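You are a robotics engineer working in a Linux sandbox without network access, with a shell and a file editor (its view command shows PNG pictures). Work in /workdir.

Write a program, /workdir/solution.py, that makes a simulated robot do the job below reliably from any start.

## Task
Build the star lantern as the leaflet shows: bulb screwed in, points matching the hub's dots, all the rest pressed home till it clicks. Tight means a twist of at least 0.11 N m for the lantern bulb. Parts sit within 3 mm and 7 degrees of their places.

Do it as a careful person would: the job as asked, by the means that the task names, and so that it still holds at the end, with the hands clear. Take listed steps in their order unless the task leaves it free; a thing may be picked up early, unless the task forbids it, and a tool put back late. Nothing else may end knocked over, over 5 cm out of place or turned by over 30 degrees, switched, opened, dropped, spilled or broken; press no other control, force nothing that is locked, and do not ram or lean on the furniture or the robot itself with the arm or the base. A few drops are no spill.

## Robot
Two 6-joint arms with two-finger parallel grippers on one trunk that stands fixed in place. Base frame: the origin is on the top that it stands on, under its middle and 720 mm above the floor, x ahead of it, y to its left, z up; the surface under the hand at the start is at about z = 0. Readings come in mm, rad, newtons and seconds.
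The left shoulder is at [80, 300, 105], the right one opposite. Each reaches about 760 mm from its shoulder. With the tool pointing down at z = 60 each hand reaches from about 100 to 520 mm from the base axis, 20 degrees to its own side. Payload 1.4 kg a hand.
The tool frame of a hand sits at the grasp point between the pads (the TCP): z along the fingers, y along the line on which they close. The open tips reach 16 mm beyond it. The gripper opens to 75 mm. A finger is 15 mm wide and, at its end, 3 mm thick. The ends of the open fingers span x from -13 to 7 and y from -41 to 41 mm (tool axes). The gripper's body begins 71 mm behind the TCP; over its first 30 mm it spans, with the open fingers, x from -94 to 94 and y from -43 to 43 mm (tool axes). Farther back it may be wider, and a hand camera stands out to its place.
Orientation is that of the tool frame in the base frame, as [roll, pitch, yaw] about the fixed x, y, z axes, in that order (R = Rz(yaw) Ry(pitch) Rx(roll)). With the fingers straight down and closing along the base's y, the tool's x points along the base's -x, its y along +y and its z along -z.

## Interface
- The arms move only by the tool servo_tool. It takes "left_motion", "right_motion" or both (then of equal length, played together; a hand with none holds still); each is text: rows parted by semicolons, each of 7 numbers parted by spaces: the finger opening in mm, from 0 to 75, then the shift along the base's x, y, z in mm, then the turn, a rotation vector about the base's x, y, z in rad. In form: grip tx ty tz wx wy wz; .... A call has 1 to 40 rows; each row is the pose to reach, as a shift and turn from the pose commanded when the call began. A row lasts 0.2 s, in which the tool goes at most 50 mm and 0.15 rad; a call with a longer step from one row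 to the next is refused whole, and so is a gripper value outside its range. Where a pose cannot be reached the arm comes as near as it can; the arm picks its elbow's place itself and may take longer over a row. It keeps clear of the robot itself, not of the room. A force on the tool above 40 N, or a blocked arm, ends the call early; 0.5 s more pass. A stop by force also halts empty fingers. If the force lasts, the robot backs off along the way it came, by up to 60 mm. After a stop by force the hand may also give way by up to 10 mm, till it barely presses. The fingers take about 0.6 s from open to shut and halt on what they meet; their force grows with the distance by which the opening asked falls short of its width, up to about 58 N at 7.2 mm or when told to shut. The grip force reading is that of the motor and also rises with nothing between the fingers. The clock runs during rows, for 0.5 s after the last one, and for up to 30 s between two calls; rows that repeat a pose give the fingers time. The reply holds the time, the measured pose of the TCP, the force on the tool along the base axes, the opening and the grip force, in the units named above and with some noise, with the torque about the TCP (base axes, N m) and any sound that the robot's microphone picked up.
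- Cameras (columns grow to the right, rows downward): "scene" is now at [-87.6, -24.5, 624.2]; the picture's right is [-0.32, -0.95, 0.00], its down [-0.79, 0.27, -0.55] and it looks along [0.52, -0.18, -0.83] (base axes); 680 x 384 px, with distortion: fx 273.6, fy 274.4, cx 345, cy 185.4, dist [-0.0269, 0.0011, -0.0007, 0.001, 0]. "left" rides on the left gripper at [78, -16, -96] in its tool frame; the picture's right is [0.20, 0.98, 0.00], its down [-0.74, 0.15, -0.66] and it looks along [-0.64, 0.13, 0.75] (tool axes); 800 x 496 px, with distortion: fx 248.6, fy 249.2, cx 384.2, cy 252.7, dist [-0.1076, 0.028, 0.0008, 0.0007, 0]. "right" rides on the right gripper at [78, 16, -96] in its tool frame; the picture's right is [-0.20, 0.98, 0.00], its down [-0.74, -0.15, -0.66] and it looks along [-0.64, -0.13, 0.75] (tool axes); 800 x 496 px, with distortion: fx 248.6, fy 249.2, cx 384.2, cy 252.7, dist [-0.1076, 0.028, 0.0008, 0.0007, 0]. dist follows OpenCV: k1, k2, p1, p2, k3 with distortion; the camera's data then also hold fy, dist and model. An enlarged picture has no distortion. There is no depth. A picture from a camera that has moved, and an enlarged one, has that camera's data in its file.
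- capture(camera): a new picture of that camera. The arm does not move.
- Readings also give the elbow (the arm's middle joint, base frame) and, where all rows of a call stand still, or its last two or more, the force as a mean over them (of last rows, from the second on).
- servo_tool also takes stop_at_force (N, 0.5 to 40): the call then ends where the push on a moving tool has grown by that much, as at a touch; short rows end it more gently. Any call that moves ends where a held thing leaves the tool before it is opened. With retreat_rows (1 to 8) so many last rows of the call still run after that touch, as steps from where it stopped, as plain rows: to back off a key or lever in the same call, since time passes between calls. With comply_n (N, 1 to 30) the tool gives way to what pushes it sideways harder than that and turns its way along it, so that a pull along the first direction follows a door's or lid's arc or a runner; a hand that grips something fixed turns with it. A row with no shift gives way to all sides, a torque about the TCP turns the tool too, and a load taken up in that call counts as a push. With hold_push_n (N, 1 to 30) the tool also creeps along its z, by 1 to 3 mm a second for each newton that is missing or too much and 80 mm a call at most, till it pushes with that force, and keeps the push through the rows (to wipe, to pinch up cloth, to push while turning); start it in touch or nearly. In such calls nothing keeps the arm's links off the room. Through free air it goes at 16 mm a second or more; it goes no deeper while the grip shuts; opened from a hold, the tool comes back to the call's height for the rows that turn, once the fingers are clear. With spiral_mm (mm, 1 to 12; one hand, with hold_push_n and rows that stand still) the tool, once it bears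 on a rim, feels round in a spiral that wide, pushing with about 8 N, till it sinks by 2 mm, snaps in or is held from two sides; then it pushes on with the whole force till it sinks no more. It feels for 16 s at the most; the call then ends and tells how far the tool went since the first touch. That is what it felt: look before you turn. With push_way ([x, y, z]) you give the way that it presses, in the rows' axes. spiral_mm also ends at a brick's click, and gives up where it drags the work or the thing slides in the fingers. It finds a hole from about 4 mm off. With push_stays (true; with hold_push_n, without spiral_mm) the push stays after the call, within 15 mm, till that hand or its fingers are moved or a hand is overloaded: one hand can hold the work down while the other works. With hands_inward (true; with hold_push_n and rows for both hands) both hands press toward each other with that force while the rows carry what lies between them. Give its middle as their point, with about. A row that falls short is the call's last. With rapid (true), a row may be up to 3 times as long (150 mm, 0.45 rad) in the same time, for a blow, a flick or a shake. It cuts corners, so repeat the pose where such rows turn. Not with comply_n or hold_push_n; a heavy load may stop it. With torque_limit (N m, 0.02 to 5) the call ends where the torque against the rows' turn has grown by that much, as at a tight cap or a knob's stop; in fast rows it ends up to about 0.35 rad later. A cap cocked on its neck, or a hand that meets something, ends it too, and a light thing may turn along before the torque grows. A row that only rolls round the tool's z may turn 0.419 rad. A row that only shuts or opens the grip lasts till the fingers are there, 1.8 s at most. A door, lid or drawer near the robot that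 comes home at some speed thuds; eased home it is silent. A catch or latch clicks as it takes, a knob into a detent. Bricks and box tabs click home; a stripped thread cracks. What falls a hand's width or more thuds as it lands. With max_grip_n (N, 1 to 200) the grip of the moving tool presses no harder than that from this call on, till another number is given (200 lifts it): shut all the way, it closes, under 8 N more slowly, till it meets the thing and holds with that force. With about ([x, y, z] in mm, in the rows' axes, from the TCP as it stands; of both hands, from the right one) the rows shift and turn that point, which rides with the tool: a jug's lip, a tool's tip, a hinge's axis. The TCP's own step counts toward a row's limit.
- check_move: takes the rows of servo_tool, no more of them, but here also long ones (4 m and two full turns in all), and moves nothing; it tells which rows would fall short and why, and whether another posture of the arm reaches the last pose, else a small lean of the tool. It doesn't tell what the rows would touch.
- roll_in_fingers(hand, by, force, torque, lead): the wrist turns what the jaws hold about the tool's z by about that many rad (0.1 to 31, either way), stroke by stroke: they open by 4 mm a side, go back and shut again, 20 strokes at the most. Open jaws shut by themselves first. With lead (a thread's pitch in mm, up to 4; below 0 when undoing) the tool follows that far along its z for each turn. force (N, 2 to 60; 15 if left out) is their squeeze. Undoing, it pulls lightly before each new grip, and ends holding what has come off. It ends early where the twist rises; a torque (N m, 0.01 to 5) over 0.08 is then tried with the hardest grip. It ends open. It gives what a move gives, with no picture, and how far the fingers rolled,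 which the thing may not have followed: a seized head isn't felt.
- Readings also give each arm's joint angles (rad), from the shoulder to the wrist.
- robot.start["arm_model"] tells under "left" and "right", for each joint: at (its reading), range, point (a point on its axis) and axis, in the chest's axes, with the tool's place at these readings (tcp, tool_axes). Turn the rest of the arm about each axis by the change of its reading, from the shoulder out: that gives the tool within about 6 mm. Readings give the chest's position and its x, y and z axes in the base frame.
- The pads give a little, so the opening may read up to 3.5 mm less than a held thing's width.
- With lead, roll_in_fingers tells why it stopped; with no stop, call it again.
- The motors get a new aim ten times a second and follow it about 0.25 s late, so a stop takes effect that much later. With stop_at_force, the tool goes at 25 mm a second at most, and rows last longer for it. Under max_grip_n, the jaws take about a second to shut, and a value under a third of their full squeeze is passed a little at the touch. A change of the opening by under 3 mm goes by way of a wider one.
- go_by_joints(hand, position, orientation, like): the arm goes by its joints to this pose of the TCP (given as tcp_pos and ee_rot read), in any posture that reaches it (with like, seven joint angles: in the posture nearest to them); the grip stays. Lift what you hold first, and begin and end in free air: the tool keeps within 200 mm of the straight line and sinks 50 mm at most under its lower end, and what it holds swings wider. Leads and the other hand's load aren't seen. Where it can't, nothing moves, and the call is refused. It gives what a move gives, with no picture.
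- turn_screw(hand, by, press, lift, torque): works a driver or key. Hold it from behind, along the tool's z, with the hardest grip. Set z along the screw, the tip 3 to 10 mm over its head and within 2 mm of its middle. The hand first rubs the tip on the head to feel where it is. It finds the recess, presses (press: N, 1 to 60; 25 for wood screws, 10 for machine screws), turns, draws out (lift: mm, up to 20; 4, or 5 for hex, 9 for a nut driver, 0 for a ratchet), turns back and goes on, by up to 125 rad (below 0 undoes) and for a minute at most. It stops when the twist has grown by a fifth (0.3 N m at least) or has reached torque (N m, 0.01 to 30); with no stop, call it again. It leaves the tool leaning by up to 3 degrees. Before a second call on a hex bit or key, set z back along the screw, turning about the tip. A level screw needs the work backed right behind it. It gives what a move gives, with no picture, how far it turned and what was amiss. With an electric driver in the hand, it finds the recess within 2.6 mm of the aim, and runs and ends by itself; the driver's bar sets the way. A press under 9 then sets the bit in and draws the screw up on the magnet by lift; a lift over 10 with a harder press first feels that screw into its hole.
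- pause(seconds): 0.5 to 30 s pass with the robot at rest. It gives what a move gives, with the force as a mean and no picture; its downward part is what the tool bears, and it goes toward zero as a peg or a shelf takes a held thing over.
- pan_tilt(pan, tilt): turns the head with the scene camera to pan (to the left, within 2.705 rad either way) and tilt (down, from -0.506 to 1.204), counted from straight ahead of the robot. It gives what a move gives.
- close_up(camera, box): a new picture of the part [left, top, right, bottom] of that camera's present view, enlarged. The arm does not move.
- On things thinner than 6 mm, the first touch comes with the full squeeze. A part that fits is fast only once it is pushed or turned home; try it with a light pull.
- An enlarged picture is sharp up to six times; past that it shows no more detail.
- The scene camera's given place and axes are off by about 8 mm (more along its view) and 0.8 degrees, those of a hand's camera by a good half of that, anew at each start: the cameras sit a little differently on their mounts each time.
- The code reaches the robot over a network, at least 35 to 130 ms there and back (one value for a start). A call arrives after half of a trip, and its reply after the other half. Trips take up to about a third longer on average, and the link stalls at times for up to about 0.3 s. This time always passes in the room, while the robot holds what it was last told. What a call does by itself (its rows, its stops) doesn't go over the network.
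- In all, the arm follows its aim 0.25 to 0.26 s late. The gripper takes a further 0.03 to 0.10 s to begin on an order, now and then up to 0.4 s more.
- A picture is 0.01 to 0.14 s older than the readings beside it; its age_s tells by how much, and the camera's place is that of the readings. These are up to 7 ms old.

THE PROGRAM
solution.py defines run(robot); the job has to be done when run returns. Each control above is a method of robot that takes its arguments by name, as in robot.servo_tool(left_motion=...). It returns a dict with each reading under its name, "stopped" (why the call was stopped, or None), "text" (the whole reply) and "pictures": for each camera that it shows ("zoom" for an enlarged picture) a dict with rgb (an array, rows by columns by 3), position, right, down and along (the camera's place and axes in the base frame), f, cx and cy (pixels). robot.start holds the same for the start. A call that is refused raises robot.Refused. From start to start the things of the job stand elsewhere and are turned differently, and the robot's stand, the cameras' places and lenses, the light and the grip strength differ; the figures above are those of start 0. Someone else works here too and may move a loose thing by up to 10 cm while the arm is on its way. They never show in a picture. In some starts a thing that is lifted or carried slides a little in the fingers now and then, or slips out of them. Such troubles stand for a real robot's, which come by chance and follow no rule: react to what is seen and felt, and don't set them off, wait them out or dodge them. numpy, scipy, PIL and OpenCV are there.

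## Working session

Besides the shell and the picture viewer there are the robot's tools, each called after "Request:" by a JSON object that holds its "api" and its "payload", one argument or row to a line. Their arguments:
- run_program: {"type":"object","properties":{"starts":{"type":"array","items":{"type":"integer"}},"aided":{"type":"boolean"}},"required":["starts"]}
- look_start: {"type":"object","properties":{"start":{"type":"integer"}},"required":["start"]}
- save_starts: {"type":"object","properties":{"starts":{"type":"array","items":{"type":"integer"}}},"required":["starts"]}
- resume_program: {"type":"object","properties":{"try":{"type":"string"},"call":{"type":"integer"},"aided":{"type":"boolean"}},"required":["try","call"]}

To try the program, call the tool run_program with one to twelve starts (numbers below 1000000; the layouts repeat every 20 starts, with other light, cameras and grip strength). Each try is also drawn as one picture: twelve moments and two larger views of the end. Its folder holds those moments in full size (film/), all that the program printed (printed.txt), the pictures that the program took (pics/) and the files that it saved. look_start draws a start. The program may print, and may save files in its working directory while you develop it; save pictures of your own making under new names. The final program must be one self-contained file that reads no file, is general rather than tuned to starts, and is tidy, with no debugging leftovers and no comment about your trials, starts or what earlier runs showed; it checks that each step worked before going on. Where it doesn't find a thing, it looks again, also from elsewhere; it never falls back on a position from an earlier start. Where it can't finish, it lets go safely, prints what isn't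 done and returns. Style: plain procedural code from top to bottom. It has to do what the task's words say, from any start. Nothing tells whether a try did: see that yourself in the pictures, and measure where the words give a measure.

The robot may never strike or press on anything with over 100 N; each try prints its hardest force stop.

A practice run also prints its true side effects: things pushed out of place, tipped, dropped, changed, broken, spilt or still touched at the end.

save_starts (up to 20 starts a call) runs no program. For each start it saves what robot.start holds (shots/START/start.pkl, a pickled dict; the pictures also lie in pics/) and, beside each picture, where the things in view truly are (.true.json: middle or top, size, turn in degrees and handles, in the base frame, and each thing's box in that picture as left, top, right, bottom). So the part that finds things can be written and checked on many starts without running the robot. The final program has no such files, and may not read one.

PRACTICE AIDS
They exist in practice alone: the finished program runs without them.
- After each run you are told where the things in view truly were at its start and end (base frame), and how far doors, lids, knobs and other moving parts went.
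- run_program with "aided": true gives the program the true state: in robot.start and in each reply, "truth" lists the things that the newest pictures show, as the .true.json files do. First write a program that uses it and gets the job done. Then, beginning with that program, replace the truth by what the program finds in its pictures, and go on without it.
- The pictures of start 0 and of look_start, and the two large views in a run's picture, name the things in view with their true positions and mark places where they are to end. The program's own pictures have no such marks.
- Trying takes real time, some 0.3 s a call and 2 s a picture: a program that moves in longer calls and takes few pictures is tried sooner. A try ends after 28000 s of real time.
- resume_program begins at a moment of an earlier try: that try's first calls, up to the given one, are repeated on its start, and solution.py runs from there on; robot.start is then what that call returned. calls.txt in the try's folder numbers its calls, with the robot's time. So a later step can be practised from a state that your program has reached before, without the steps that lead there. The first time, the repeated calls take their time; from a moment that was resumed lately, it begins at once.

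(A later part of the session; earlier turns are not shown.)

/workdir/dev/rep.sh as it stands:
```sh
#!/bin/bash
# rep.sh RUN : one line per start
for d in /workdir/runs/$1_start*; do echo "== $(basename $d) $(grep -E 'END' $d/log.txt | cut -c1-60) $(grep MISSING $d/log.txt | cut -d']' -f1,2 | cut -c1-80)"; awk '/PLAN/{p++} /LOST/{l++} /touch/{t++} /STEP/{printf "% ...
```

Request:
{"api": "run_program", "payload": {
  "starts": [352,353,354,355,356,357,358,359,360,371,384,388]
}}

```text
start 352: the program ran to its end; ended at 760 s after 548 calls; force stops 0; side effects: none; picture: runs/037_start352/film.png
truly, at the start (base frame, mm): red star point middle [328.0, -41.0, 22.0], turned -81.0 degrees; yellow star point middle [457.0, -36.0, 22.0], turned 134.0 degrees; yellow star point middle [235.0, 131.0, 22.0], turned -32.0 degrees; green star point middle [406.0, 206.0, 17.0], turned 44.0 degrees; green star point middle [155.0, -130.0, 13.0], turned -132.0 degrees; lantern bulb middle [520.0, -202.0, 26.0], turned 69.0 degrees; short battery middle [283.0, -364.0, 24.0], turned 57.0 degrees; short battery middle [292.0, -619.0, 15.0], turned 151.0 degrees; locking ring middle [394.0, -631.0, 10.0], turned -57.0 degrees; lantern dome middle [72.0, -478.0, 30.0], turned -116.0 degrees; tassel middle [382.0, -404.0, 18.0], turned 83.0 degrees; tassel middle [176.0, -331.0, 9.0], turned -140.0 degrees; hanging loop middle [276.0, -530.0, 30.0], turned -90.0 degrees; lantern hub middle [377.0, -200.0, 19.0], turned -90.0 degrees; black project board middle [385.0, -200.0, 15.0], turned -90.0 degrees; small yellow t-shirt middle [656.0, -121.0, 32.0], its own corners (two of the hem, then the upper outer ends) [[577.0, -125.0, 1.0], [649.0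, -117.0, 1.0], [705.0, -219.0, 1.0], [601.0, -44.0, 1.0]], the middle of its top edge [740.0, -144.0, 5.0], 21% lying open
truly, at the end (base frame, mm): red star point middle [462.0, -199.0, 22.0], turned -88.0 degrees; yellow star point middle [407.0, -275.0, 22.0], turned -162.0 degrees; yellow star point middle [407.0, -125.0, 22.0], turned -18.0 degrees; green star point middle [320.0, -248.0, 22.0], turned 127.0 degrees; green star point middle [318.0, -155.0, 22.0], turned 55.0 degrees; locking ring middle [383.0, -201.0, 32.0], turned 94.0 degrees; lantern dome middle [383.0, -201.0, 55.0], turned 6.0 degrees; tassel middle [268.0, -286.0, 22.0], turned 126.0 degrees; tassel middle [265.0, -118.0, 22.0], turned 54.0 degrees; hanging loop middle [509.0, -198.0, 30.0], turned -89.0 degrees; lantern hub middle [377.0, -201.0, 19.0], turned -90.0 degrees; black project board middle [385.0, -200.0, 15.0], turned -90.0 degrees
The lantern is built.

start 353: the program ran to its end; ended at 850 s after 608 calls; force stops 0; side effects: none; picture: runs/037_start353/film.png
truly, at the start (base frame, mm): red star point middle [478.0, 209.0, 22.0], turned -18.0 degrees; yellow star point middle [203.0, 166.0, 18.0], turned 132.0 degrees; yellow star point middle [213.0, -19.0, 20.0], turned 106.0 degrees; green star point middle [374.0, 289.0, 20.0], turned -178.0 degrees; green star point middle [339.0, 168.0, 22.0], turned 87.0 degrees; lantern bulb middle [466.0, -111.0, 26.0], turned -113.0 degrees; short battery middle [463.0, -148.0, 24.0], turned -57.0 degrees; locking ring middle [318.0, -233.0, 19.0], turned 83.0 degrees; lantern dome middle [426.0, -362.0, 39.0], turned 17.0 degrees; tassel middle [414.0, -529.0, 9.0], turned 2.0 degrees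; tassel middle [494.0, -225.0, 18.0], turned 121.0 degrees; hanging loop middle [276.0, -430.0, 30.0], turned -90.0 degrees; lantern hub middle [377.0, -100.0, 19.0], turned -90.0 degrees; black project board middle [385.0, -100.0, 15.0], turned -90.0 degrees; star lantern leaflet middle [653.0, -410.0, 133.0], turned -90.0 degrees; small yellow t-shirt middle [656.0, -21.0, 32.0], its own corners (two of the hem, then the upper outer ends) [[577.0, -25.0, 1.0], [649.0, -17.0, 1.0], [705.0, -119.0, 1.0], [601.0, 56.0, 1.0]], the middle of its top edge [740.0, -44.0, 5.0], 21% lying open
truly, at the end (base frame, mm): red star point middle [462.0, -99.0, 22.0], turned -88.0 degrees; yellow star point middle [407.0, -25.0, 22.0], turned -18.0 degrees; yellow star point middle [407.0, -175.0, 22.0], turned -162.0 degrees; green star point middle [318.0, -55.0, 22.0], turned 56.0 degrees; green star point middle [320.0, -148.0, 22.0], turned 127.0 degrees; locking ring middle [383.0, -100.0, 32.0], turned 84.0 degrees; lantern dome middle [383.0, -100.0, 55.0], turned -130.0 degrees; tassel middle [269.0, -186.0, 22.0], turned 127.0 degrees; tassel middle [266.0, -18.0, 22.0], turned 53.0 degrees; hanging loop middle [509.0, -98.0, 30.0], turned -90.0 degrees
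The lantern is built.

start 354: the program ran to its end; ended at 905 s after 646 calls; force stops 0; side effects: none; picture: runs/037_start354/film.png
truly, at the start (base frame, mm): red star point middle [490.0, 445.0, 22.0], turned -153.0 degrees; yellow star point middle [406.0, 313.0, 22.0], turned -179.0 degrees; yellow star point middle [373.0, 550.0, 18.0], turned 179.0 degrees; green star point middle [260.0, 297.0, 22.0], turned -37.0 degrees; green star point middle [162.0, 303.0, 19.0], turned 177.0 degrees; lantern bulb middle [272.0, -184.0, 26.0], turned 11.0 degrees; short battery middle [334.0, -149.0, 24.0], turned -148.0 degrees; short battery middle [236.0, -302.0, 15.0], turned 115.0 degrees; locking ring middle [355.0, -65.0, 19.0], turned -90.0 degrees; lantern dome middle [436.0, -228.0, 39.0], turned 26.0 degrees; tassel middle [118.0, 121.0, 9.0], turned -23.0 degrees; tassel middle [109.0, -28.0, 9.0], turned -60.0 degrees; hanging loop middle [226.0, -180.0, 30.0], turned -90.0 degrees; lantern hub middle [327.0, 150.0, 19.0], turned -90.0 degrees; black project board middle [335.0, 150.0, 15.0], turned -90.0 degrees; small yellow t-shirt middle [606.0, 229.0, 32.0], its own corners (two of the hem, then the upper outer ends) [[527.0, 225.0, 1.0], [599.0, 233.0, 1.0], [655.0, 131.0, 1.0], [551.0, 306.0, 1.0]], the middle of its top edge [690.0, 206.0, 5.0], 21% lying open
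truly, at the end (base frame, mm): red star point middle [413.0, 151.0, 22.0], turned -91.0 degrees; yellow star point middle [358.0, 226.0, 22.0], turned -18.0 degrees; yellow star point middle [358.0, 75.0, 22.0], turned -162.0 degrees; green star point middle [269.0, 196.0, 22.0], turned 55.0 degrees; green star point middle [269.0, 104.0, 22.0], turned 126.0 degrees; locking ring middle [334.0, 151.0, 32.0], turned -136.0 degrees; lantern dome middle [334.0, 151.0, 55.0], turned 11.0 degrees; tassel middle [217.0, 66.0, 22.0], turned 126.0 degrees; tassel middle [216.0, 233.0, 22.0], turned 55.0 degrees; hanging loop middle [460.0, 150.0, 30.0], turned -90.0 degrees; star lantern leaflet middle [603.0, -160.0, 133.0], turned -90.0 degrees; lantern hub middle [328.0, 151.0, 19.0], turned -90.0 degrees; black project board middle [335.0, 150.0, 15.0], turned -90.0 degrees
The lantern is built.

start 355: the program ran to its end; ended at 939 s after 684 calls; force stops 0; side effects: none; picture: runs/037_start355/film.png
truly, at the start (base frame, mm): red star point middle [393.0, 290.0, 20.0], turned 2.0 degrees; yellow star point middle [514.0, 319.0, 13.0], turned 108.0 degrees; yellow star point middle [187.0, -33.0, 15.0], turned 118.0 degrees; green star point middle [194.0, 144.0, 16.0], turned 145.0 degrees; green star point middle [571.0, 177.0, 16.0], turned -3.0 degrees; lantern bulb middle [338.0, -185.0, 26.0], turned -26.0 degrees; short battery middle [505.0, -33.0, 24.0], turned 171.0 degrees; short battery middle [216.0, -242.0, 15.0], turned -107.0 degrees; locking ring middle [405.0, -315.0, 19.0], turned -90.0 degrees; lantern dome middle [499.0, -211.0, 39.0], turned 3.0 degrees; tassel middle [225.0, -202.0, 17.0], turned 91.0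 degrees; tassel middle [351.0, -524.0, 9.0], turned 29.0 degrees; hanging loop middle [276.0, -430.0, 30.0], turned -90.0 degrees; lantern hub middle [377.0, -100.0, 19.0], turned -90.0 degrees; black project board middle [385.0, -100.0, 15.0], turned -90.0 degrees; star lantern leaflet middle [653.0, -410.0, 133.0], turned -90.0 degrees
truly, at the end (base frame, mm): red star point middle [463.0, -98.0, 22.0], turned -88.0 degrees; yellow star point middle [408.0, -175.0, 22.0], turned -162.0 degrees; yellow star point middle [408.0, -25.0, 22.0], turned -18.0 degrees; green star point middle [319.0, -55.0, 22.0], turned 55.0 degrees; green star point middle [320.0, -147.0, 22.0], turned 126.0 degrees; short battery middle [383.0, -82.0, 30.0], turned 116.0 degrees; locking ring middle [384.0, -100.0, 32.0], turned -90.0 degrees; lantern dome middle [384.0, -100.0, 55.0], turned 19.0 degrees; tassel middle [266.0, -18.0, 22.0], turned 55.0 degrees; tassel middle [268.0, -185.0, 22.0], turned 126.0 degrees; hanging loop middle [510.0, -97.0, 30.0], turned -89.0 degrees
The lantern is built.

start 356: the program ran to its end; ended at 808 s after 613 calls; force stops 0; side effects: none; picture: runs/037_start356/film.png
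truly, at the start (base frame, mm): red star point middle [565.0, 149.0, 19.0], turned -74.0 degrees; yellow star point middle [461.0, 25.0, 22.0], turned 96.0 degrees; yellow star point middle [244.0, 173.0, 22.0], turned -31.0 degrees; green star point middle [524.0, 257.0, 22.0], turned 103.0 degrees; green star point middle [138.0, -15.0, 13.0], turned -97.0 degrees; lantern bulb middle [234.0, -173.0, 26.0], turned -14.0 degrees; short battery middle [460.0, -499.0, 6.0], turned -180.0 degrees; short battery middle [344.0, -430.0, 24.0], turned -161.0 degrees; locking ring middle [411.0, -284.0, 19.0], turned 180.0 degrees; lantern dome middle [275.0, -270.0, 39.0], turned -66.0 degrees; tassel middle [182.0, -48.0, 9.0], turned 149.0 degrees; tassel middle [404.0, -515.0, 12.0], turned -2.0 degrees; hanging loop middle [276.0, -430.0, 30.0], turned -90.0 degrees; lantern hub middle [377.0, -100.0, 19.0], turned -90.0 degrees; black project board middle [385.0, -100.0, 15.0], turned -90.0 degrees; small yellow t-shirt middle [656.0, -21.0, 32.0], its own corners (two of the hem, then the upper outer ends) [[577.0, -25.0, 1.0], [649.0, -17.0, 1.0], [705.0, -119.0, 1.0], [601.0, 56.0, 1.0]], the middle of its top edge [740.0, -44.0, 5.0], 21% lying open
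truly, at the end (base frame, mm): red star point middle [462.0, -100.0, 22.0], turned -90.0 degrees; yellow star point middle [408.0, -25.0, 22.0], turned -18.0 degrees; yellow star point middle [407.0, -175.0, 22.0], turned -162.0 degrees; green star point middle [318.0, -54.0, 22.0], turned 55.0 degrees; green star point middle [319.0, -147.0, 22.0], turned 126.0 degrees; locking ring middle [383.0, -100.0, 32.0], turned 135.0 degrees; lantern dome middle [383.0, -100.0, 55.0], turned 68.0 degrees; tassel middle [266.0, -17.0, 22.0], turned 53.0 degrees; tassel middle [267.0, -185.0, 22.0], turned 126.0 degrees; hanging loop middle [508.0, -100.0, 30.0], turned -90.0 degrees
The lantern is built.

start 357: the program ran to its end; ended at 769 s after 586 calls; force stops 0; side effects: none; picture: runs/037_start357/film.png
truly, at the start (base frame, mm): red star point middle [531.0, 190.0, 20.0], turned -156.0 degrees; yellow star point middle [384.0, 241.0, 13.0], turned -105.0 degrees; yellow star point middle [223.0, -64.0, 22.0], turned 76.0 degrees; green star point middle [210.0, 38.0, 18.0], turned 173.0 degrees; green star point middle [348.0, -38.0, 22.0], turned -134.0 degrees; lantern bulb middle [466.0, -453.0, 26.0], turned 38.0 degrees; short battery middle [493.0, -348.0, 24.0], turned 37.0 degrees; short battery middle [251.0, -418.0, 24.0], turned 2.0 degrees; locking ring middle [230.0, -253.0, 19.0], turned 54.0 degrees; lantern dome middle [444.0, -615.0, 35.0], turned 70.0 degrees; tassel middle [186.0, -478.0, 9.0], turned -173.0 degrees; tassel middle [329.0, -507.0, 18.0], turned 19.0 degrees; hanging loop middle [276.0, -530.0, 30.0], turned -90.0 degrees; lantern hub middle [377.0, -200.0, 19.0], turned -90.0 degrees; black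 project board middle [385.0, -200.0, 15.0], turned -90.0 degrees
truly, at the end (base frame, mm): red star point middle [462.0, -198.0, 22.0], turned -88.0 degrees; yellow star point middle [408.0, -275.0, 22.0], turned -161.0 degrees; yellow star point middle [407.0, -125.0, 22.0], turned -18.0 degrees; green star point middle [320.0, -247.0, 22.0], turned 127.0 degrees; green star point middle [318.0, -155.0, 22.0], turned 56.0 degrees; locking ring middle [383.0, -200.0, 32.0], turned 96.0 degrees; lantern dome middle [383.0, -200.0, 55.0], turned 121.0 degrees; tassel middle [266.0, -118.0, 22.0], turned 54.0 degrees; tassel middle [268.0, -285.0, 22.0], turned 125.0 degrees; hanging loop middle [509.0, -197.0, 30.0], turned -90.0 degrees; lantern hub middle [377.0, -200.0, 19.0], turned -90.0 degrees
The lantern is built.

start 358: the program ran to its end; ended at 715 s after 536 calls; force stops 0; side effects: none; picture: runs/037_start358/film.png
truly, at the start (base frame, mm): red star point middle [146.0, 127.0, 17.0], turned -108.0 degrees; yellow star point middle [417.0, -68.0, 22.0], turned 8.0 degrees; yellow star point middle [170.0, -193.0, 21.0], turned -78.0 degrees; green star point middle [302.0, -41.0, 22.0], turned -166.0 degrees; green star point middle [316.0, 199.0, 13.0], turned -39.0 degrees; lantern bulb middle [433.0, -381.0, 26.0], turned 5.0 degrees; short battery middle [291.0, -371.0, 24.0], turned 111.0 degrees; short battery middle [183.0, -639.0, 15.0], turned 179.0 degrees; locking ring middle [355.0, -465.0, 19.0], turned -90.0 degrees; lantern dome middle [418.0, -606.0, 39.0], turned -67.0 degrees; tassel middle [200.0, -302.0, 18.0], turned -67.0 degrees; tassel middle [134.0, -473.0, 9.0], turned -83.0 degrees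; hanging loop middle [226.0, -580.0, 30.0], turned -90.0 degrees; lantern hub middle [327.0, -250.0, 19.0], turned -90.0 degrees; black project board middle [335.0, -250.0, 15.0], turned -90.0 degrees; small yellow t-shirt middle [606.0, -171.0, 32.0], its own corners (two of the hem, then the upper outer ends) [[527.0, -175.0, 1.0], [599.0, -167.0, 1.0], [655.0, -269.0, 1.0], [551.0, -94.0, 1.0]], the middle of its top edge [690.0, -194.0, 5.0], 21% lying open
truly, at the end (base frame, mm): red star point middle [413.0, -251.0, 22.0], turned -91.0 degrees; yellow star point middle [357.0, -325.0, 22.0], turned -162.0 degrees; yellow star point middle [357.0, -174.0, 22.0], turned -18.0 degrees; green star point middle [269.0, -204.0, 22.0], turned 55.0 degrees; green star point middle [270.0, -297.0, 22.0], turned 126.0 degrees; locking ring middle [333.0, -250.0, 32.0], turned -90.0 degrees; lantern dome middle [333.0, -250.0, 55.0], turned 38.0 degrees; tassel middle [217.0, -334.0, 22.0], turned 125.0 degrees; tassel middle [216.0, -167.0, 22.0], turned 54.0 degrees; hanging loop middle [459.0, -252.0, 30.0], turned -93.0 degrees; lantern hub middle [328.0, -250.0, 19.0], turned -90.0 degrees; black project board middle [335.0, -250.0, 15.0], turned -90.0 degrees
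The lantern is built.

start 359: the program ran to its end; ended at 813 s after 604 calls; force stops 0; side effects: none; picture: runs/037_start359/film.png
truly, at the start (base frame, mm): red star point middle [480.0, 44.0, 16.0], turned -69.0 degrees; yellow star point middle [224.0, -41.0, 22.0], turned 128.0 degrees; yellow star point middle [192.0, 140.0, 22.0], turned 169.0 degrees; green star point middle [386.0, 175.0, 22.0], turned -138.0 degrees; green star point middle [374.0, -120.0, 22.0], turned 180.0 degrees; lantern bulb middle [413.0, -321.0, 26.0], turned -25.0 degrees; short battery middle [231.0, -304.0, 24.0], turned -155.0 degrees; short battery middle [406.0, -361.0, 24.0], turned 104.0 degrees; locking ring middle [313.0, -391.0, 19.0], turned 86.0 degrees; lantern dome middle [361.0, -609.0, 35.0], turned 159.0 degrees; tassel middle [97.0, -577.0, 9.0], turned 178.0 degrees; tassel middle [63.0, -513.0, 9.0], turned -77.0 degrees; hanging loop middle [176.0, -530.0, 30.0], turned -90.0 degrees; lantern hub middle [277.0, -200.0, 19.0], turned -90.0 degrees; black project board middle [285.0, -200.0, 15.0], turned -90.0 degrees; small yellow t-shirt middle [556.0, -121.0, 32.0], its own corners (two of the hem, then the upper outer ends) [[477.0, -125.0, 1.0], [549.0, -117.0, 1.0], [605.0, -219.0, 1.0], [501.0, -44.0, 1.0]], the middle of its top edge [640.0, -144.0, 5.0], 21% lying open
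truly, at the end (base frame, mm): red star point middle [363.0, -200.0, 22.0], turned -89.0 degrees; yellow star point middle [308.0, -125.0, 22.0], turned -18.0 degrees; yellow star point middle [307.0, -275.0, 22.0], turned -162.0 degrees; green star point middle [220.0, -247.0, 22.0], turned 127.0 degrees; green star point middle [219.0, -155.0, 22.0], turned 55.0 degrees; locking ring middle [283.0, -200.0, 32.0], turned 83.0 degrees; lantern dome middle [283.0, -200.0, 55.0], turned -85.0 degrees; tassel middle [166.0, -118.0, 22.0], turned 55.0 degrees; tassel middle [168.0, -285.0, 22.0], turned 125.0 degrees; hanging loop middle [409.0, -199.0, 30.0], turned -89.0 degrees; lantern hub middle [278.0, -200.0, 19.0], turned -90.0 degrees; black project board middle [285.0, -200.0, 15.0], turned -90.0 degrees; star lantern leaflet middle [555.0, -566.0, 133.0], turned -90.0 degrees
The lantern is built.

start 360: the program ran to its end; ended at 768 s after 577 calls; force stops 0; side effects: none; picture: runs/037_start360/film.png
truly, at the start (base frame, mm): red star point middle [623.0, 161.0, 13.0], turned -161.0 degrees; yellow star point middle [144.0, 110.0, 13.0], turned 43.0 degrees; yellow star point middle [451.0, 117.0, 22.0], turned 61.0 degrees; green star point middle [371.0, 329.0, 13.0], turned -138.0 degrees; green star point middle [325.0, 197.0, 22.0], turned 50.0 degrees; lantern bulb middle [436.0, -18.0, 26.0], turned 175.0 degrees; short battery middle [448.0, -325.0, 24.0], turned 150.0 degrees; short battery middle [347.0, -466.0, 24.0], turned -100.0 degrees; locking ring middle [347.0, -243.0, 19.0], turned 107.0 degrees; lantern dome middle [157.0, -464.0, 30.0], turned 166.0 degrees; tassel middle [179.0, -253.0, 9.0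], turned 22.0 degrees; tassel middle [263.0, -297.0, 18.0], turned 13.0 degrees; hanging loop middle [276.0, -430.0, 30.0], turned -90.0 degrees; lantern hub middle [377.0, -100.0, 19.0], turned -90.0 degrees; black project board middle [385.0, -100.0, 15.0], turned -90.0 degrees; star lantern leaflet middle [653.0, -410.0, 133.0], turned -90.0 degrees
truly, at the end (base frame, mm): red star point middle [462.0, -100.0, 22.0], turned -89.0 degrees; yellow star point middle [406.0, -25.0, 22.0], turned -18.0 degrees; yellow star point middle [407.0, -175.0, 22.0], turned -162.0 degrees; green star point middle [319.0, -148.0, 22.0], turned 128.0 degrees; green star point middle [318.0, -55.0, 22.0], turned 56.0 degrees; lantern bulb middle [383.0, -101.0, 34.0], turned 39.0 degrees; locking ring middle [383.0, -101.0, 32.0], turned 108.0 degrees; lantern dome middle [383.0, -101.0, 55.0], turned -58.0 degrees; tassel middle [265.0, -18.0, 22.0], turned 54.0 degrees; tassel middle [267.0, -186.0, 22.0], turned 125.0 degrees; hanging loop middle [508.0, -99.0, 30.0], turned -90.0 degrees
The lantern is built.

start 371: the program ran to its end; ended at 1548 s after 1161 calls; force stops 0; side effects: none; picture: runs/037_start371/film.png
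truly, at the start (base frame, mm): red star point middle [450.0, 236.0, 22.0], turned 121.0 degrees; yellow star point middle [459.0, 59.0, 22.0], turned 5.0 degrees; yellow star point middle [320.0, 297.0, 18.0], turned 80.0 degrees; green star point middle [137.0, 154.0, 13.0], turned -10.0 degrees; green star point middle [94.0, -112.0, 13.0], turned -161.0 degrees; lantern bulb middle [247.0, -506.0, 17.0], turned 4.0 degrees; short battery middle [497.0, -181.0, 24.0], turned 39.0 degrees; short battery middle [480.0, -209.0, 24.0], turned -94.0 degrees; locking ring middle [405.0, -315.0, 19.0], turned -90.0 degrees; lantern dome middle [201.0, -343.0, 36.0], turned -149.0 degrees; tassel middle [195.0, -236.0, 12.0], turned -155.0 degrees; tassel middle [262.0, -57.0, 18.0], turned 32.0 degrees; hanging loop middle [276.0, -430.0, 30.0], turned -90.0 degrees; lantern hub middle [377.0, -100.0, 19.0], turned -90.0 degrees; black project board middle [385.0, -100.0, 15.0], turned -90.0 degrees; star lantern leaflet middle [653.0, -410.0, 133.0], turned -90.0 degrees
truly, at the end (base frame, mm): red star point middle [446.0, -120.0, 24.0], turned -86.0 degrees; yellow star point middle [389.0, -50.0, 24.0], turned -16.0 degrees; yellow star point middle [339.0, 56.0, 22.0], turned -126.0 degrees; green star point middle [137.0, 154.0, 13.0], turned -10.0 degrees; green star point middle [94.0, -112.0, 13.0], turned -161.0 degrees; lantern bulb middle [368.0, -125.0, 38.0], turned 102.0 degrees; short battery middle [369.0, -144.0, 34.0], turned 47.0 degrees; short battery middle [367.0, -107.0, 33.0], turned -101.0 degrees; locking ring middle [405.0, -314.0, 19.0], turned -90.0 degrees; lantern dome middle [200.0, -343.0, 36.0], turned -148.0 degrees; tassel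 middle [195.0, -236.0, 12.0], turned -155.0 degrees; tassel middle [262.0, -56.0, 18.0], turned 32.0 degrees; hanging loop middle [276.0, -429.0, 30.0], turned -90.0 degrees
FAILED yellow point
Not done: still to be fitted: yellow point, green point, green point, ring, dome, tassel, tassel, loop

start 384: the program ran to its end; ended at 738 s after 564 calls; force stops 0; side effects: none; picture: runs/037_start384/film.png
truly, at the start (base frame, mm): red star point middle [398.0, 180.0, 22.0], turned 9.0 degrees; yellow star point middle [170.0, -21.0, 21.0], turned -83.0 degrees; yellow star point middle [288.0, 167.0, 22.0], turned -115.0 degrees; green star point middle [484.0, 326.0, 22.0], turned 163.0 degrees; green star point middle [130.0, 181.0, 14.0], turned 65.0 degrees; lantern bulb middle [180.0, -111.0, 26.0], turned -115.0 degrees; short battery middle [256.0, -290.0, 24.0], turned -150.0 degrees; short battery middle [454.0, -218.0, 24.0], turned 175.0 degrees; locking ring middle [359.0, -191.0, 19.0], turned 23.0 degrees; lantern dome middle [389.0, -332.0, 39.0], turned -28.0 degrees; tassel middle [327.0, -492.0, 9.0], turned -14.0 degrees; tassel middle [145.0, -279.0, 9.0], turned 175.0 degrees; star lantern leaflet middle [603.0, -360.0, 133.0], turned -90.0 degrees; lantern hub middle [327.0, -50.0, 19.0], turned -90.0 degrees; black project board middle [335.0, -50.0, 15.0], turned -90.0 degrees; small yellow t-shirt middle [606.0, 29.0, 32.0], its own corners (two of the hem, then the upper outer ends) [[527.0, 25.0, 1.0], [599.0, 33.0, 1.0], [655.0, -69.0, 1.0], [551.0, 106.0, 1.0]], the middle of its top edge [690.0, 6.0, 5.0], 21% lying open
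truly, at the end (base frame, mm): red star point middle [413.0, -49.0, 22.0], turned -88.0 degrees; yellow star point middle [357.0, 25.0, 22.0], turned -18.0 degrees; yellow star point middle [357.0, -125.0, 22.0], turned -162.0 degrees; green star point middle [269.0, -4.0, 22.0], turned 55.0 degrees; green star point middle [269.0, -97.0, 22.0], turned 126.0 degrees; locking ring middle [333.0, -50.0, 32.0], turned 26.0 degrees; lantern dome middle [333.0, -50.0, 55.0], turned 78.0 degrees; tassel middle [216.0, 33.0, 22.0], turned 54.0 degrees; tassel middle [217.0, -134.0, 22.0], turned 126.0 degrees; hanging loop middle [459.0, -47.0, 30.0], turned -89.0 degrees
The lantern is built.

start 388: the program ran to its end; ended at 761 s after 568 calls; force stops 0; side effects: none; picture: runs/037_start388/film.png
truly, at the start (base frame, mm): red star point middle [415.0, -77.0, 22.0], turned 9.0 degrees; yellow star point middle [422.0, 161.0, 22.0], turned 26.0 degrees; yellow star point middle [131.0, -107.0, 22.0], turned -135.0 degrees; green star point middle [225.0, 172.0, 22.0], turned 169.0 degrees; green star point middle [114.0, 27.0, 20.0], turned -119.0 degrees; lantern bulb middle [295.0, -623.0, 17.0], turned -131.0 degrees; short battery middle [266.0, -343.0, 24.0], turned 159.0 degrees; locking ring middle [321.0, -445.0, 19.0], turned 81.0 degrees; lantern dome middle [179.0, -600.0, 36.0], turned 88.0 degrees; tassel middle [123.0, -447.0, 18.0], turned -27.0 degrees; tassel middle [177.0, -344.0, 18.0], turned 130.0 degrees; hanging loop middle [176.0, -530.0, 30.0], turned -90.0 degrees; lantern hub middle [277.0, -200.0, 19.0], turned -90.0 degrees; black project board middle [285.0, -200.0, 15.0], turned -90.0 degrees; small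 yellow t-shirt middle [556.0, -121.0, 32.0], its own corners (two of the hem, then the upper outer ends) [[477.0, -125.0, 1.0], [549.0, -117.0, 1.0], [605.0, -219.0, 1.0], [501.0, -44.0, 1.0]], the middle of its top edge [640.0, -144.0, 5.0], 21% lying open; star lantern leaflet middle [553.0, -510.0, 133.0], turned -90.0 degrees
truly, at the end (base frame, mm): red star point middle [363.0, -200.0, 22.0], turned -89.0 degrees; yellow star point middle [308.0, -275.0, 22.0], turned -162.0 degrees; yellow star point middle [308.0, -125.0, 22.0], turned -18.0 degrees; green star point middle [219.0, -246.0, 22.0], turned 125.0 degrees; green star point middle [220.0, -154.0, 22.0], turned 54.0 degrees; locking ring middle [284.0, -200.0, 32.0], turned 80.0 degrees; lantern dome middle [284.0, -200.0, 55.0], turned -145.0 degrees; tassel middle [167.0, -116.0, 22.0], turned 54.0 degrees; tassel middle [166.0, -282.0, 22.0], turned 124.0 degrees; hanging loop middle [410.0, -199.0, 30.0], turned -89.0 degrees; lantern hub middle [278.0, -200.0, 19.0], turned -90.0 degrees; black project board middle [285.0, -200.0, 15.0], turned -90.0 degrees; star lantern leaflet middle [553.0, -510.0, 133.0], turned -90.0 degrees
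The lantern is built.
```

```bash
cd /workdir/dev; ./rep.sh 037; for d in ../runs/037_start*; do echo $(basename $d) snaps $(grep -c "heard: snap" $d/log.txt) other: $(grep TEXT $d/log.txt | grep -v "heard: snap" | cut -c1-110 | head -3) ontop $(grep -c "ON TOP" $d/log.txt) held $(grep -c "HELD BACK" $d/log.txt); done; grep -n "STEP\|CHECKPOINT" ../runs/037_start371/log.txt | head -30
```

```text
== 037_start352 [548 760s p183] END real 1734 [58 58s p37] MISSING [
bulb:175s/p2/t1 batt:31s/p1/t1 batt:32s/p1/t1 red:30s/p1/t1 yell:32s/p1/t1 yell:32s/p1/t1 gree:37s/p1/t1 gree:67s/p2/t1 ring:38s/p1/t1 dome:35s/p1/t1 tass:86s/p2/t1 tass:75s/p3/t1 loop:28s/p1/t1 
== 037_start353 [608 850s p200] END real 1935 [66 69s p44] MISSING [
bulb:178s/p1/t1 batt:35s/p1/t1 batt:40s/p1/t1 red:68s/p2/t1 yell:44s/p1/t1 yell:100s/p3/t1 gree:38s/p1/t1 gree:60s/p2/t1 ring:28s/p1/t1 dome:32s/p1/t1 tass:84s/p2/t1 tass:42s/p2/t1 loop:28s/p1/t1 
== 037_start354 [646 905s p225] END real 2061 [93 92s p60] MISSING [
bulb:169s/p1/t1 batt:52s/p2/t1 batt:69s/p2/t1 red:36s/p1/t1 yell:40s/p2/t1 yell:64s/p2/t1 gree:34s/p1/t1 gree:66s/p2/t1 ring:32s/p1/t1 dome:34s/p1/t1 tass:88s/p2/t1 tass:67s/p2/t1 loop:58s/p1/t2 
== 037_start355 [684 940s p208] END real 2068 [59 61s p38] MISSING [
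bulb:166s/p1/t1 batt:32s/p1/t1 batt:72s/p3/t1 red:71s/p2/t1 yell:42s/p1/t1 yell:72s/p2/t1 gree:34s/p1/t1 gree:222s/p4/t1 ring:30s/p1/t1 dome:40s/p1/t1 tass:32s/p1/t1 tass:32s/p1/t1 loop:29s/p1/t1 
== 037_start356 [613 808s p202] END real 1991 [60 63s p38] MISSING [
bulb:162s/p1/t1 batt:41s/p1/t1 batt:87s/p3/t1 red:65s/p2/t1 yell:40s/p1/t1 yell:52s/p2/t1 gree:34s/p1/t1 gree:84s/p4/t1 ring:28s/p1/t1 dome:30s/p1/t1 tass:29s/p1/t1 tass:33s/p1/t1 loop:54s/p1/t3 
== 037_start357 [586 769s p196] END real 1795 [92 90s p52] MISSING [
bulb:161s/p1/t1 batt:31s/p1/t1 batt:40s/p1/t1 red:68s/p2/t1 yell:36s/p1/t1 yell:57s/p2/t1 gree:39s/p1/t1 gree:50s/p2/t1 ring:32s/p1/t1 dome:32s/p1/t1 tass:43s/p1/t1 tass:58s/p2/t1 loop:27s/p1/t1 
== 037_start358 [536 715s p182] END real 1732 [77 76s p48] MISSING [
bulb:167s/p1/t1 batt:34s/p1/t1 batt:36s/p1/t1 red:33s/p1/t1 yell:32s/p1/t1 yell:33s/p1/t1 gree:37s/p1/t1 gree:96s/p3/t1 ring:29s/p1/t1 dome:32s/p1/t1 tass:36s/p1/t1 tass:40s/p1/t1 loop:31s/p1/t1 
== 037_start359 [604 813s p207] END real 1996 [56 56s p37] MISSING [
bulb:168s/p1/t1 batt:31s/p1/t1 batt:32s/p1/t1 red:35s/p1/t1 yell:38s/p1/t1 yell:44s/p1/t1 gree:32s/p1/t1 gree:62s/p2/t1 ring:27s/p1/t1 dome:31s/p1/t1 tass:128s/p1/t5 tass:96s/p4/t1 loop:29s/p1/t1 
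== 037_start360 [577 768s p190] END real 1831 [60 59s p41] MISSING [
bulb:173s/p1/t1 batt:31s/p1/t1 batt:33s/p1/t1 red:78s/p2/t1 yell:34s/p1/t1 yell:74s/p2/t1 gree:34s/p1/t1 gree:59s/p2/t1 ring:27s/p1/t1 dome:33s/p1/t1 tass:44s/p1/t1 tass:62s/p2/t1 loop:25s/p1/t1 
== 037_start371 [1161 1548s p349] END real 3350 [86 90s p53] MISSING [
bulb:162s/p1/t1 batt:83s/p2/t2 batt:33s/p1/t1 red:77s/p2/t1 yell:123s/p1/t5 yell-FAIL:974s/p30/t1/LOST1 
== 037_start384 [564 738s p192] END real 1750 [73 79s p46] MISSING [
bulb:161s/p1/t1 batt:31s/p1/t1 batt:30s/p1/t1 red:67s/p2/t1 yell:35s/p1/t1 yell:63s/p2/t1 gree:42s/p1/t1 gree:31s/p1/t1 ring:35s/p1/t1 dome:31s/p1/t1 tass:49s/p1/t1 tass:51s/p1/t2 loop:29s/p1/t1 
== 037_start388 [568 761s p197] END real 1886 [86 90s p53] MISSING [
bulb:174s/p1/t1 batt:30s/p1/t1 batt:33s/p1/t1 red:33s/p1/t1 yell:33s/p1/t1 yell:71s/p2/t1 gree:38s/p1/t1 gree:68s/p2/t1 ring:30s/p1/t1 dome:34s/p1/t1 tass:38s/p1/t1 tass:55s/p1/t2 loop:30s/p1/t1 
037_start352 snaps 7 other: ontop 0 held 0
037_start353 snaps 7 other: ontop 0 held 0
037_start354 snaps 7 other: ontop 0 held 0
037_start355 snaps 7 other: ontop 0 held 1
037_start356 snaps 7 other: ontop 0 held 0
037_start357 snaps 7 other: ontop 0 held 0
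037_start358 snaps 7 other: ontop 0 held 0
037_start359 snaps 7 other: ontop 0 held 0
037_start360 snaps 7 other: ontop 0 held 0
037_start371 snaps 2 other: [654 901s p207] TEXT stopped in row 4 (right hand): the held thing left the tool; the commanded pose is now th ontop 0 held 0
037_start384 snaps 7 other: ontop 0 held 0
037_start388 snaps 7 other: [515 701s p178] TEXT None right hand out of reach, approached as far as the arm can: row 13 (row 13: the arm w [524 709s p182] TEXT None right hand out of reach, approached as far as the arm can: row 1 (row 1: the arm wou ontop 0 held 0
74:[86 90s p53] CHECKPOINT bulb real 228
89:[97 103s p58] CHECKPOINT hover bulb real 258
128:[177 251s p66] STEP bulb True 162s
129:[177 251s p66] CHECKPOINT battery real 572
142:[191 269s p71] CHECKPOINT hover battery real 610
175:[224 312s p81] CHECKPOINT hover battery real 711
194:[241 334s p86] STEP battery True 83s
195:[241 334s p86] CHECKPOINT battery real 784
208:[252 344s p91] CHECKPOINT hover battery real 810
227:[269 367s p96] STEP battery True 33s
228:[269 367s p96] CHECKPOINT red point real 888
263:[312 425s p107] CHECKPOINT hover red point real 1008
277:[325 444s p111] STEP red point True 77s
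278:[325 444s p111] CHECKPOINT yellow point real 1061
292:[342 466s p116] CHECKPOINT hover yellow point real 1102
369:[418 567s p145] STEP yellow point True 123s
370:[418 567s p145] CHECKPOINT yellow point real 1416
400:[449 613s p156] CHECKPOINT hover yellow point real 1503
423:[476 652s p163] CHECKPOINT hover yellow point real 1584
455:[516 704s p172] CHECKPOINT hover yellow point real 1704
499:[577 787s p188] CHECKPOINT hover yellow point real 1868
517:[603 827s p195] CHECKPOINT hover yellow point real 1951
537:[630 868s p202] CHECKPOINT hover yellow point real 2030
569:[676 934s p215] CHECKPOINT hover yellow point real 2145
587:[704 976s p222] CHECKPOINT hover yellow point real 2216
605:[731 1018s p229] CHECKPOINT hover yellow point real 2285
631:[766 1072s p238] CHECKPOINT hover yellow point real 2379
651:[790 1104s p245] CHECKPOINT hover yellow point real 2439
673:[815 1131s p253] CHECKPOINT hover yellow point real 2490
695:[842 1159s p261] CHECKPOINT hover yellow point real 2538
```

```bash
cd /workdir/dev; sed -n 278,425p ../runs/037_start371/log.txt | grep -v "guess\|moved, off" | cut -c1-150
```

```text
[325 444s p111] CHECKPOINT yellow point real 1061
[325 444s p111] PLAN yellow point left (54, 0, 180, -24) 0 4.4 True [394. -55.   9.] [0. 0. 1.]
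[327 453s p111] late [ 0.004  0.024 -0.044  0.022 -0.014 -0.007]
[329 454s p112] seen from above yellow point (array([-0.3, -3.7,  1.5]), array([-0.9, -3.6,  0. ]), 0, np.float64(1.6), np.float64(1.5))
[333 457s p113] approach 22 quality 0.50 off [-3.1  0.6  0.3]
[337 460s p114] approach 0 quality 0.54 off [ 1.1 -0.3  1.5]
[338 462s p114] gripped yellow point 53.0 31.3
[340 464s p115] held yellow point 0.52 [-0.4 -0.   0.7] [ 1.5 -0.1 -1.2]
[342 466s p116] held yellow point 0.53 [-0.  0. -0.] [-0.  0. -0.]
[342 466s p116] star 0.55 [ 7.2 -7.5  1.3] [-1.  -0.  -7.8]
[342 466s p116] CHECKPOINT hover yellow point real 1102
[344 467s p117] held yellow point 0.54 [ 0. -0. -0.] [ 0. -0.  0.]
[344 467s p117] star 0.50 [ 0.5 -0.  -0.8] [-0.1  0.  -0. ]
[348 471s p118] held yellow point 0.54 [ 0.  0. -0.] [0. 0. 0.]
[348 471s p118] star 0.58 [ 0.1 -0.7 -1.4] [-1.4  1.4 -0.2]
[348 471s p118]   >> yellow point touch [ 3.4 -0.5 -0.6] [10.9 -6.3 -0. ] [ 0.45  0.9  -0.02] 11
[350 479s p119] held yellow point 0.55 [-0.  0. -0.] [-0. -0. -0.]
[350 479s p119] star 0.61 [-4.1 -1.3 -1.3] [-1.7  1.6  0.6]
[350 479s p119]   >> yellow point felt in [-1.4 -5.7 -1.3] [-0.5 -0.6 -0.8]
[353 481s p120] LIFT [ 0.7 -0.6  8.1] [0.54, 0.53, 0.28] [ 0.1 -0.1  0.4]
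[356 484s p121] held yellow point 0.54 [-0. -0. -0.] [-0.  0. -0.]
[356 484s p121] star 0.54 [-5.5 -2.3 -0.4] [-1.   1.7  0.6]
[360 487s p122] held yellow point 0.54 [ 0.  0. -0.] [ 0. -0.  0.]
[360 487s p122] star 0.55 [-6.2 -2.9 -1.6] [-1.1  1.6  0.4]
[360 487s p122]   >> yellow point touch [ 3.9  0.3 -0.5] [10.1 -4.7  0.1] [ 0.44  0.9  -0.05] 11
[362 495s p123] held yellow point 0.54 [-0. -0. -0.] [-0.  0. -0.]
[362 495s p123] star 0.59 [-8.6 -3.2 -1.4] [-1.9  1.7  1.2]
[362 495s p123]   >> yellow point felt in [-1.3 -4.4 -1.5] [ 0.1 -0.5 -0.9]
[365 497s p124] LIFT [-0.3  1.   5.4] [0.51, 0.51, 0.5] [0.7 0.6 1.4]
[367 498s p125] held yellow point 0.53 [-0.2  0.  -0.1] [ 0.6 -0.5 -0.3]
[369 500s p126] held yellow point 0.55 [-0. -0. -0.] [-0. -0.  0.]
[369 500s p126] star 0.56 [-9.3 -3.3  0.3] [-0.8  1.4  1.6]
[373 504s p127] held yellow point 0.54 [-0.  0. -0.] [ 0.  0. -0.]
[373 504s p127] star 0.54 [-9.5 -4.7 -0. ] [-1.8  1.9  0.6]
[373 504s p127]   >> yellow point touch [ 4.2  3.9 -0.4] [11.1 -5.2  0.8] [ 0.43  0.9  -0.06] 11
[375 511s p128] held yellow point 0.55 [-0.  0. -0.] [-0.  0.  0.]
[375 511s p128] star 0.52 [-12.4  -6.2  -0.8] [-1.9  2.   1.7]
[375 511s p128]   >> yellow point felt in [-1.1 -2.7 -1.5] [-0.6 -0.1 -1. ]
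[377 516s p129] held yellow point 0.54 [-0. -0. -0.] [-0.  0. -0.]
[377 516s p129] star 0.58 [-11.1  -6.7  -1.8] [-1.6  2.2  1.9]
[377 516s p129]   >> yellow point wiggled [-0.2 -2.7 -1. ] [-0.7 -0.9  0. ]
[379 517s p130] held yellow point 0.55 [-0. -0. -0.] [-0. -0. -0.]
[379 517s p130] star 0.50 [-9.7 -6.9 -0.1] [-0.6  2.1  2.1]
[381 519s p131] held yellow point 0.54 [-0. -0. -0.] [0. 0. 0.]
[381 519s p131] star 0.57 [-20.9  -4.1  -0. ] [-1.9  2.   8.3]
[381 519s p131] socket [11.3 -5.1] [ 8.7 -3.2]
[384 522s p132] LIFT [-0.8  0.7  3.3] [0.48, 0.5, 0.5] [ 0.  -0.3  1. ]
[386 522s p133] LIFT [-0.7  0.9  6.3] [0.49, 0.5, 0.5] [-0.1 -0.1  1. ]
[389 525s p134] held yellow point 0.55 [-0. -0. -0.] [ 0.  0. -0.]
[389 525s p134] star 0.50 [-20.7  -3.2  -1.2] [-1.   0.3 10.3]
[392 528s p135] held yellow point 0.56 [-0.  0. -0.] [-0. -0. -0.]
[392 528s p135] star 0.54 [-20.3  -3.9   0.1] [-1.6  1.9  9.2]
[392 528s p135]   >> yellow point touch [ 3.1 -0.3 -0.5] [11.  -5.1  0.9] [ 0.31  0.95 -0.06] 11
[394 536s p136] held yellow point 0.51 [-0.  0. -0.] [-0.  0. -0.]
[394 536s p136] star 0.63 [-21.7  -6.7  -0.5] [-2.1  2.  10.1]
[394 536s p136]   >> yellow point felt in [-0.4 -3.2 -1.5] [ 0.1 -0.4 -0.9]
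[396 541s p137] held yellow point 0.52 [-0. -0. -0.] [ 0.  0. -0.]
[396 541s p137] star 0.64 [-21.7  -7.2  -0.8] [-1.9  1.9 10.1]
[396 541s p137]   >> yellow point wiggled [ 0.7 -2.1 -1.6] [-0.3 -0.5  0.2]
[398 542s p138] held yellow point 0.53 [-0. -0. -0.] [-0.  0. -0.]
[398 542s p138] star 0.62 [-20.2  -7.3  -0.5] [-0.9  1.9  9.6]
[400 544s p139] held yellow point 0.52 [-0. -0. -0.] [0. 0. 0.]
[400 544s p139] star 0.60 [-24.6  -8.    0.5] [-2.4  1.6 10.5]
[400 544s p139] socket [10.7  0.3] [0.6 2.4]
[403 547s p140] LIFT [-0.8 -0.   6.4] [0.5, 0.52, 0.23] [0.8 0.3 0. ]
[405 548s p141] held yellow point 0.54 [-0.  -0.   0.1] [-0.3 -0.   0.3]
[407 550s p142] held yellow point 0.55 [-0.  0. -0.] [-0.  0. -0.]
[407 550s p142] star 0.51 [-22.9  -7.1  -1. ] [-1.3  0.5 10.3]
[411 554s p143] held yellow point 0.54 [-0. -0. -0.] [ 0. -0.  0.]
[411 554s p143] star 0.53 [-23.1  -7.5  -0.5] [-1.7  2.3  9. ]
[411 554s p143]   >> yellow point touch [ 2.6  0.3 -1.2] [11.  -4.9  1.1] [ 0.27  0.96 -0.07] 11
[413 562s p144] held yellow point 0.52 [-0. -0. -0.] [0. 0. 0.]
[413 562s p144] star 0.56 [-23.1  -7.5   0.8] [-0.8  1.9 10.3]
[413 562s p144]   >> yellow point felt in [-1.9  0.3 -4.6] [-0.9  0.4 -1.3]
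[414 563s p144]   >> yellow point press 4 clicks 0 [-2.5  0.9 -5.3] [-0.6  0.1 -0.2]
[418 567s p145] star 0.41 [-23.2  -7.7   2.6] [-0.3  1.4  8.7]
[418 567s p145] RESULT yellow point 0.53 0.42 [-1.5 -2.5 -2.1] [2.2 4.  0.8]
[418 567s p145] STEP yellow point True 123s
[418 567s p145] CHECKPOINT yellow point real 1416
[418 567s p145] PLAN yellow point left (54, 0, 180, 0) 0 7.6 False [355.  46.   9.] [0. 0. 1.]
[420 572s p146] seen from above yellow point (array([-2.9, -1.8, -1.1]), array([ 2.7,  0.4, -1.8]), 0, np.float64(0.6), np.float64(0.7))
[422 573s p147] approach 24 quality 0.55 off [-0.2 -0.1  2. ]
[424 575s p148] approach 0 quality 0.55 off [-0.4 -0.6 -0.1]
[425 577s p148] gripped yellow point 53.4 25.9
[427 578s p149] held yellow point 0.55 [-2.3 -0.1 -0.2] [ 0.2  0.3 -0.1]
[429 580s p150] held yellow point 0.42 [-0. -0. -0.] [ 0.  0. -0.]
[435 588s p151] PLAN yellow point right (54, 0, 0, 0) 0 1.6 True [ 393. -151.    9.] [0. 0. 1.]
[439 599s p152] seen from above yellow point (array([ 0.3,  1.2, -0.1]), array([-1.4, -0.2,  0.4]), 0, np.float64(0.5), np.float64(0.1))
[441 600s p153] approach 24 quality 0.54 off [ 0.2 -1.4  0.5]
[443 602s p154] approach 0 quality 0.52 off [ 0.7 -0.5  0. ]
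[444 603s p154] gripped yellow point 53.2 26.1
[446 605s p155] held yellow point 0.50 [ 1.1 -0.  -0.4] [ 0.9 -0.4  0.8]
[449 613s p156] held yellow point 0.46 [0. 0. 0.] [-0.  0.  0.]
[449 613s p156] star 0.10 [-0.5  0.7  1.5] [ 0.3  0.3 -0.1]
[449 613s p156] CHECKPOINT hover yellow point real 1503
[450 615s p156] REST -0.7 [355.  49.  10.] [-0.02 -0.    1.  ] True
[452 623s p156] late [ 0.001  0.012 -0.023  0.026 -0.008  0.005]
[454 624s p157] held yellow point 0.51 [0.1 0.  0.8] [-0.9  4.5 -0.5]
[460 631s p158] PLAN yellow point right (54, 0, 180, 0) -6 2.3 True [ 393. -151.    9.] [0. 0. 1.]
[462 638s p158] late [ 0.003  0.034 -0.017  0.018 -0.016 -0.003]
[464 638s p159] seen from above yellow point (array([ 2. , -0.4, -1.2]), array([ 0.2,  1. , -0.1]), -6, np.float64(0.8), np.float64(0.8))
[467 640s p160] approach 24 quality 0.55 off [ 1.3  0.4 -0. ]
[470 643s p161] approach 0 quality 0.54 off [ 1.4  0.  -0.3]
[471 645s p161] gripped yellow point 54.1 30.9
[473 646s p162] held yellow point 0.49 [-0.8  0.2  1.5] [ 0.8 -1.7 -0.1]
[474 651s p162] late [-0.004  0.015 -0.034  0.027 -0.027  0.004]
[476 652s p163] held yellow point 0.41 [-0. -0.  0.] [ 0.  0. -0.]
[476 652s p163] star 0.30 [-11.9  -4.8  -2.6] [-0.2  0.4 -1.7]
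[476 652s p163] CHECKPOINT hover yellow point real 1584
[478 654s p164] held yellow point 0.52 [ 0.5 -0.1 -1.9] [3.4 2.3 0.4]
```

```bash
cd /workdir/dev; python3 ov.py 037_start371 116-127; sed -n 1,40p ov.py
```

```text
import sys,glob,cv2,numpy as np
# ov.py run n n n-n ...  -> pics/a.png
run=glob.glob('/workdir/runs/*'+sys.argv[1])[-1] if '/' not in sys.argv[1] else sys.argv[1]
ns=[]
for a in sys.argv[2:]:
    if '-' in a: x,y=map(int,a.split('-')); ns+=range(x,y+1)
    else: ns.append(int(a))
ims=[]
for n in ns:
    i=cv2.imread('%s/ov/%03d.jpg'%(run,n))
    if i is None: continue
    i=cv2.resize(i,None,fx=min(800/i.shape[1],499/i.shape[0]),fy=min(800/i.shape[1],499/i.shape[0])); i=cv2.copyMakeBorder(i,0,500-i.shape[0],0,800-i.shape[1],0); cv2.putText(i,str(n),(4,28),0,1,(0,255,255),2); ims.append(i)
cols=1 if len(ims)==1 else 2 if len(ims)<=4 else 3 if len(ims)<=9 else 4
while len(ims)%cols: ims.append(ims[0]*0)
m=np.vstack([np.hstack(ims[i:i+cols]) for i in range(0,len(ims),cols)]); s=min(1,1500/m.shape[1])
cv2.imwrite('/workdir/pics/a.png',cv2.resize(m,None,fx=s,fy=s,interpolation=cv2.INTER_AREA))
```

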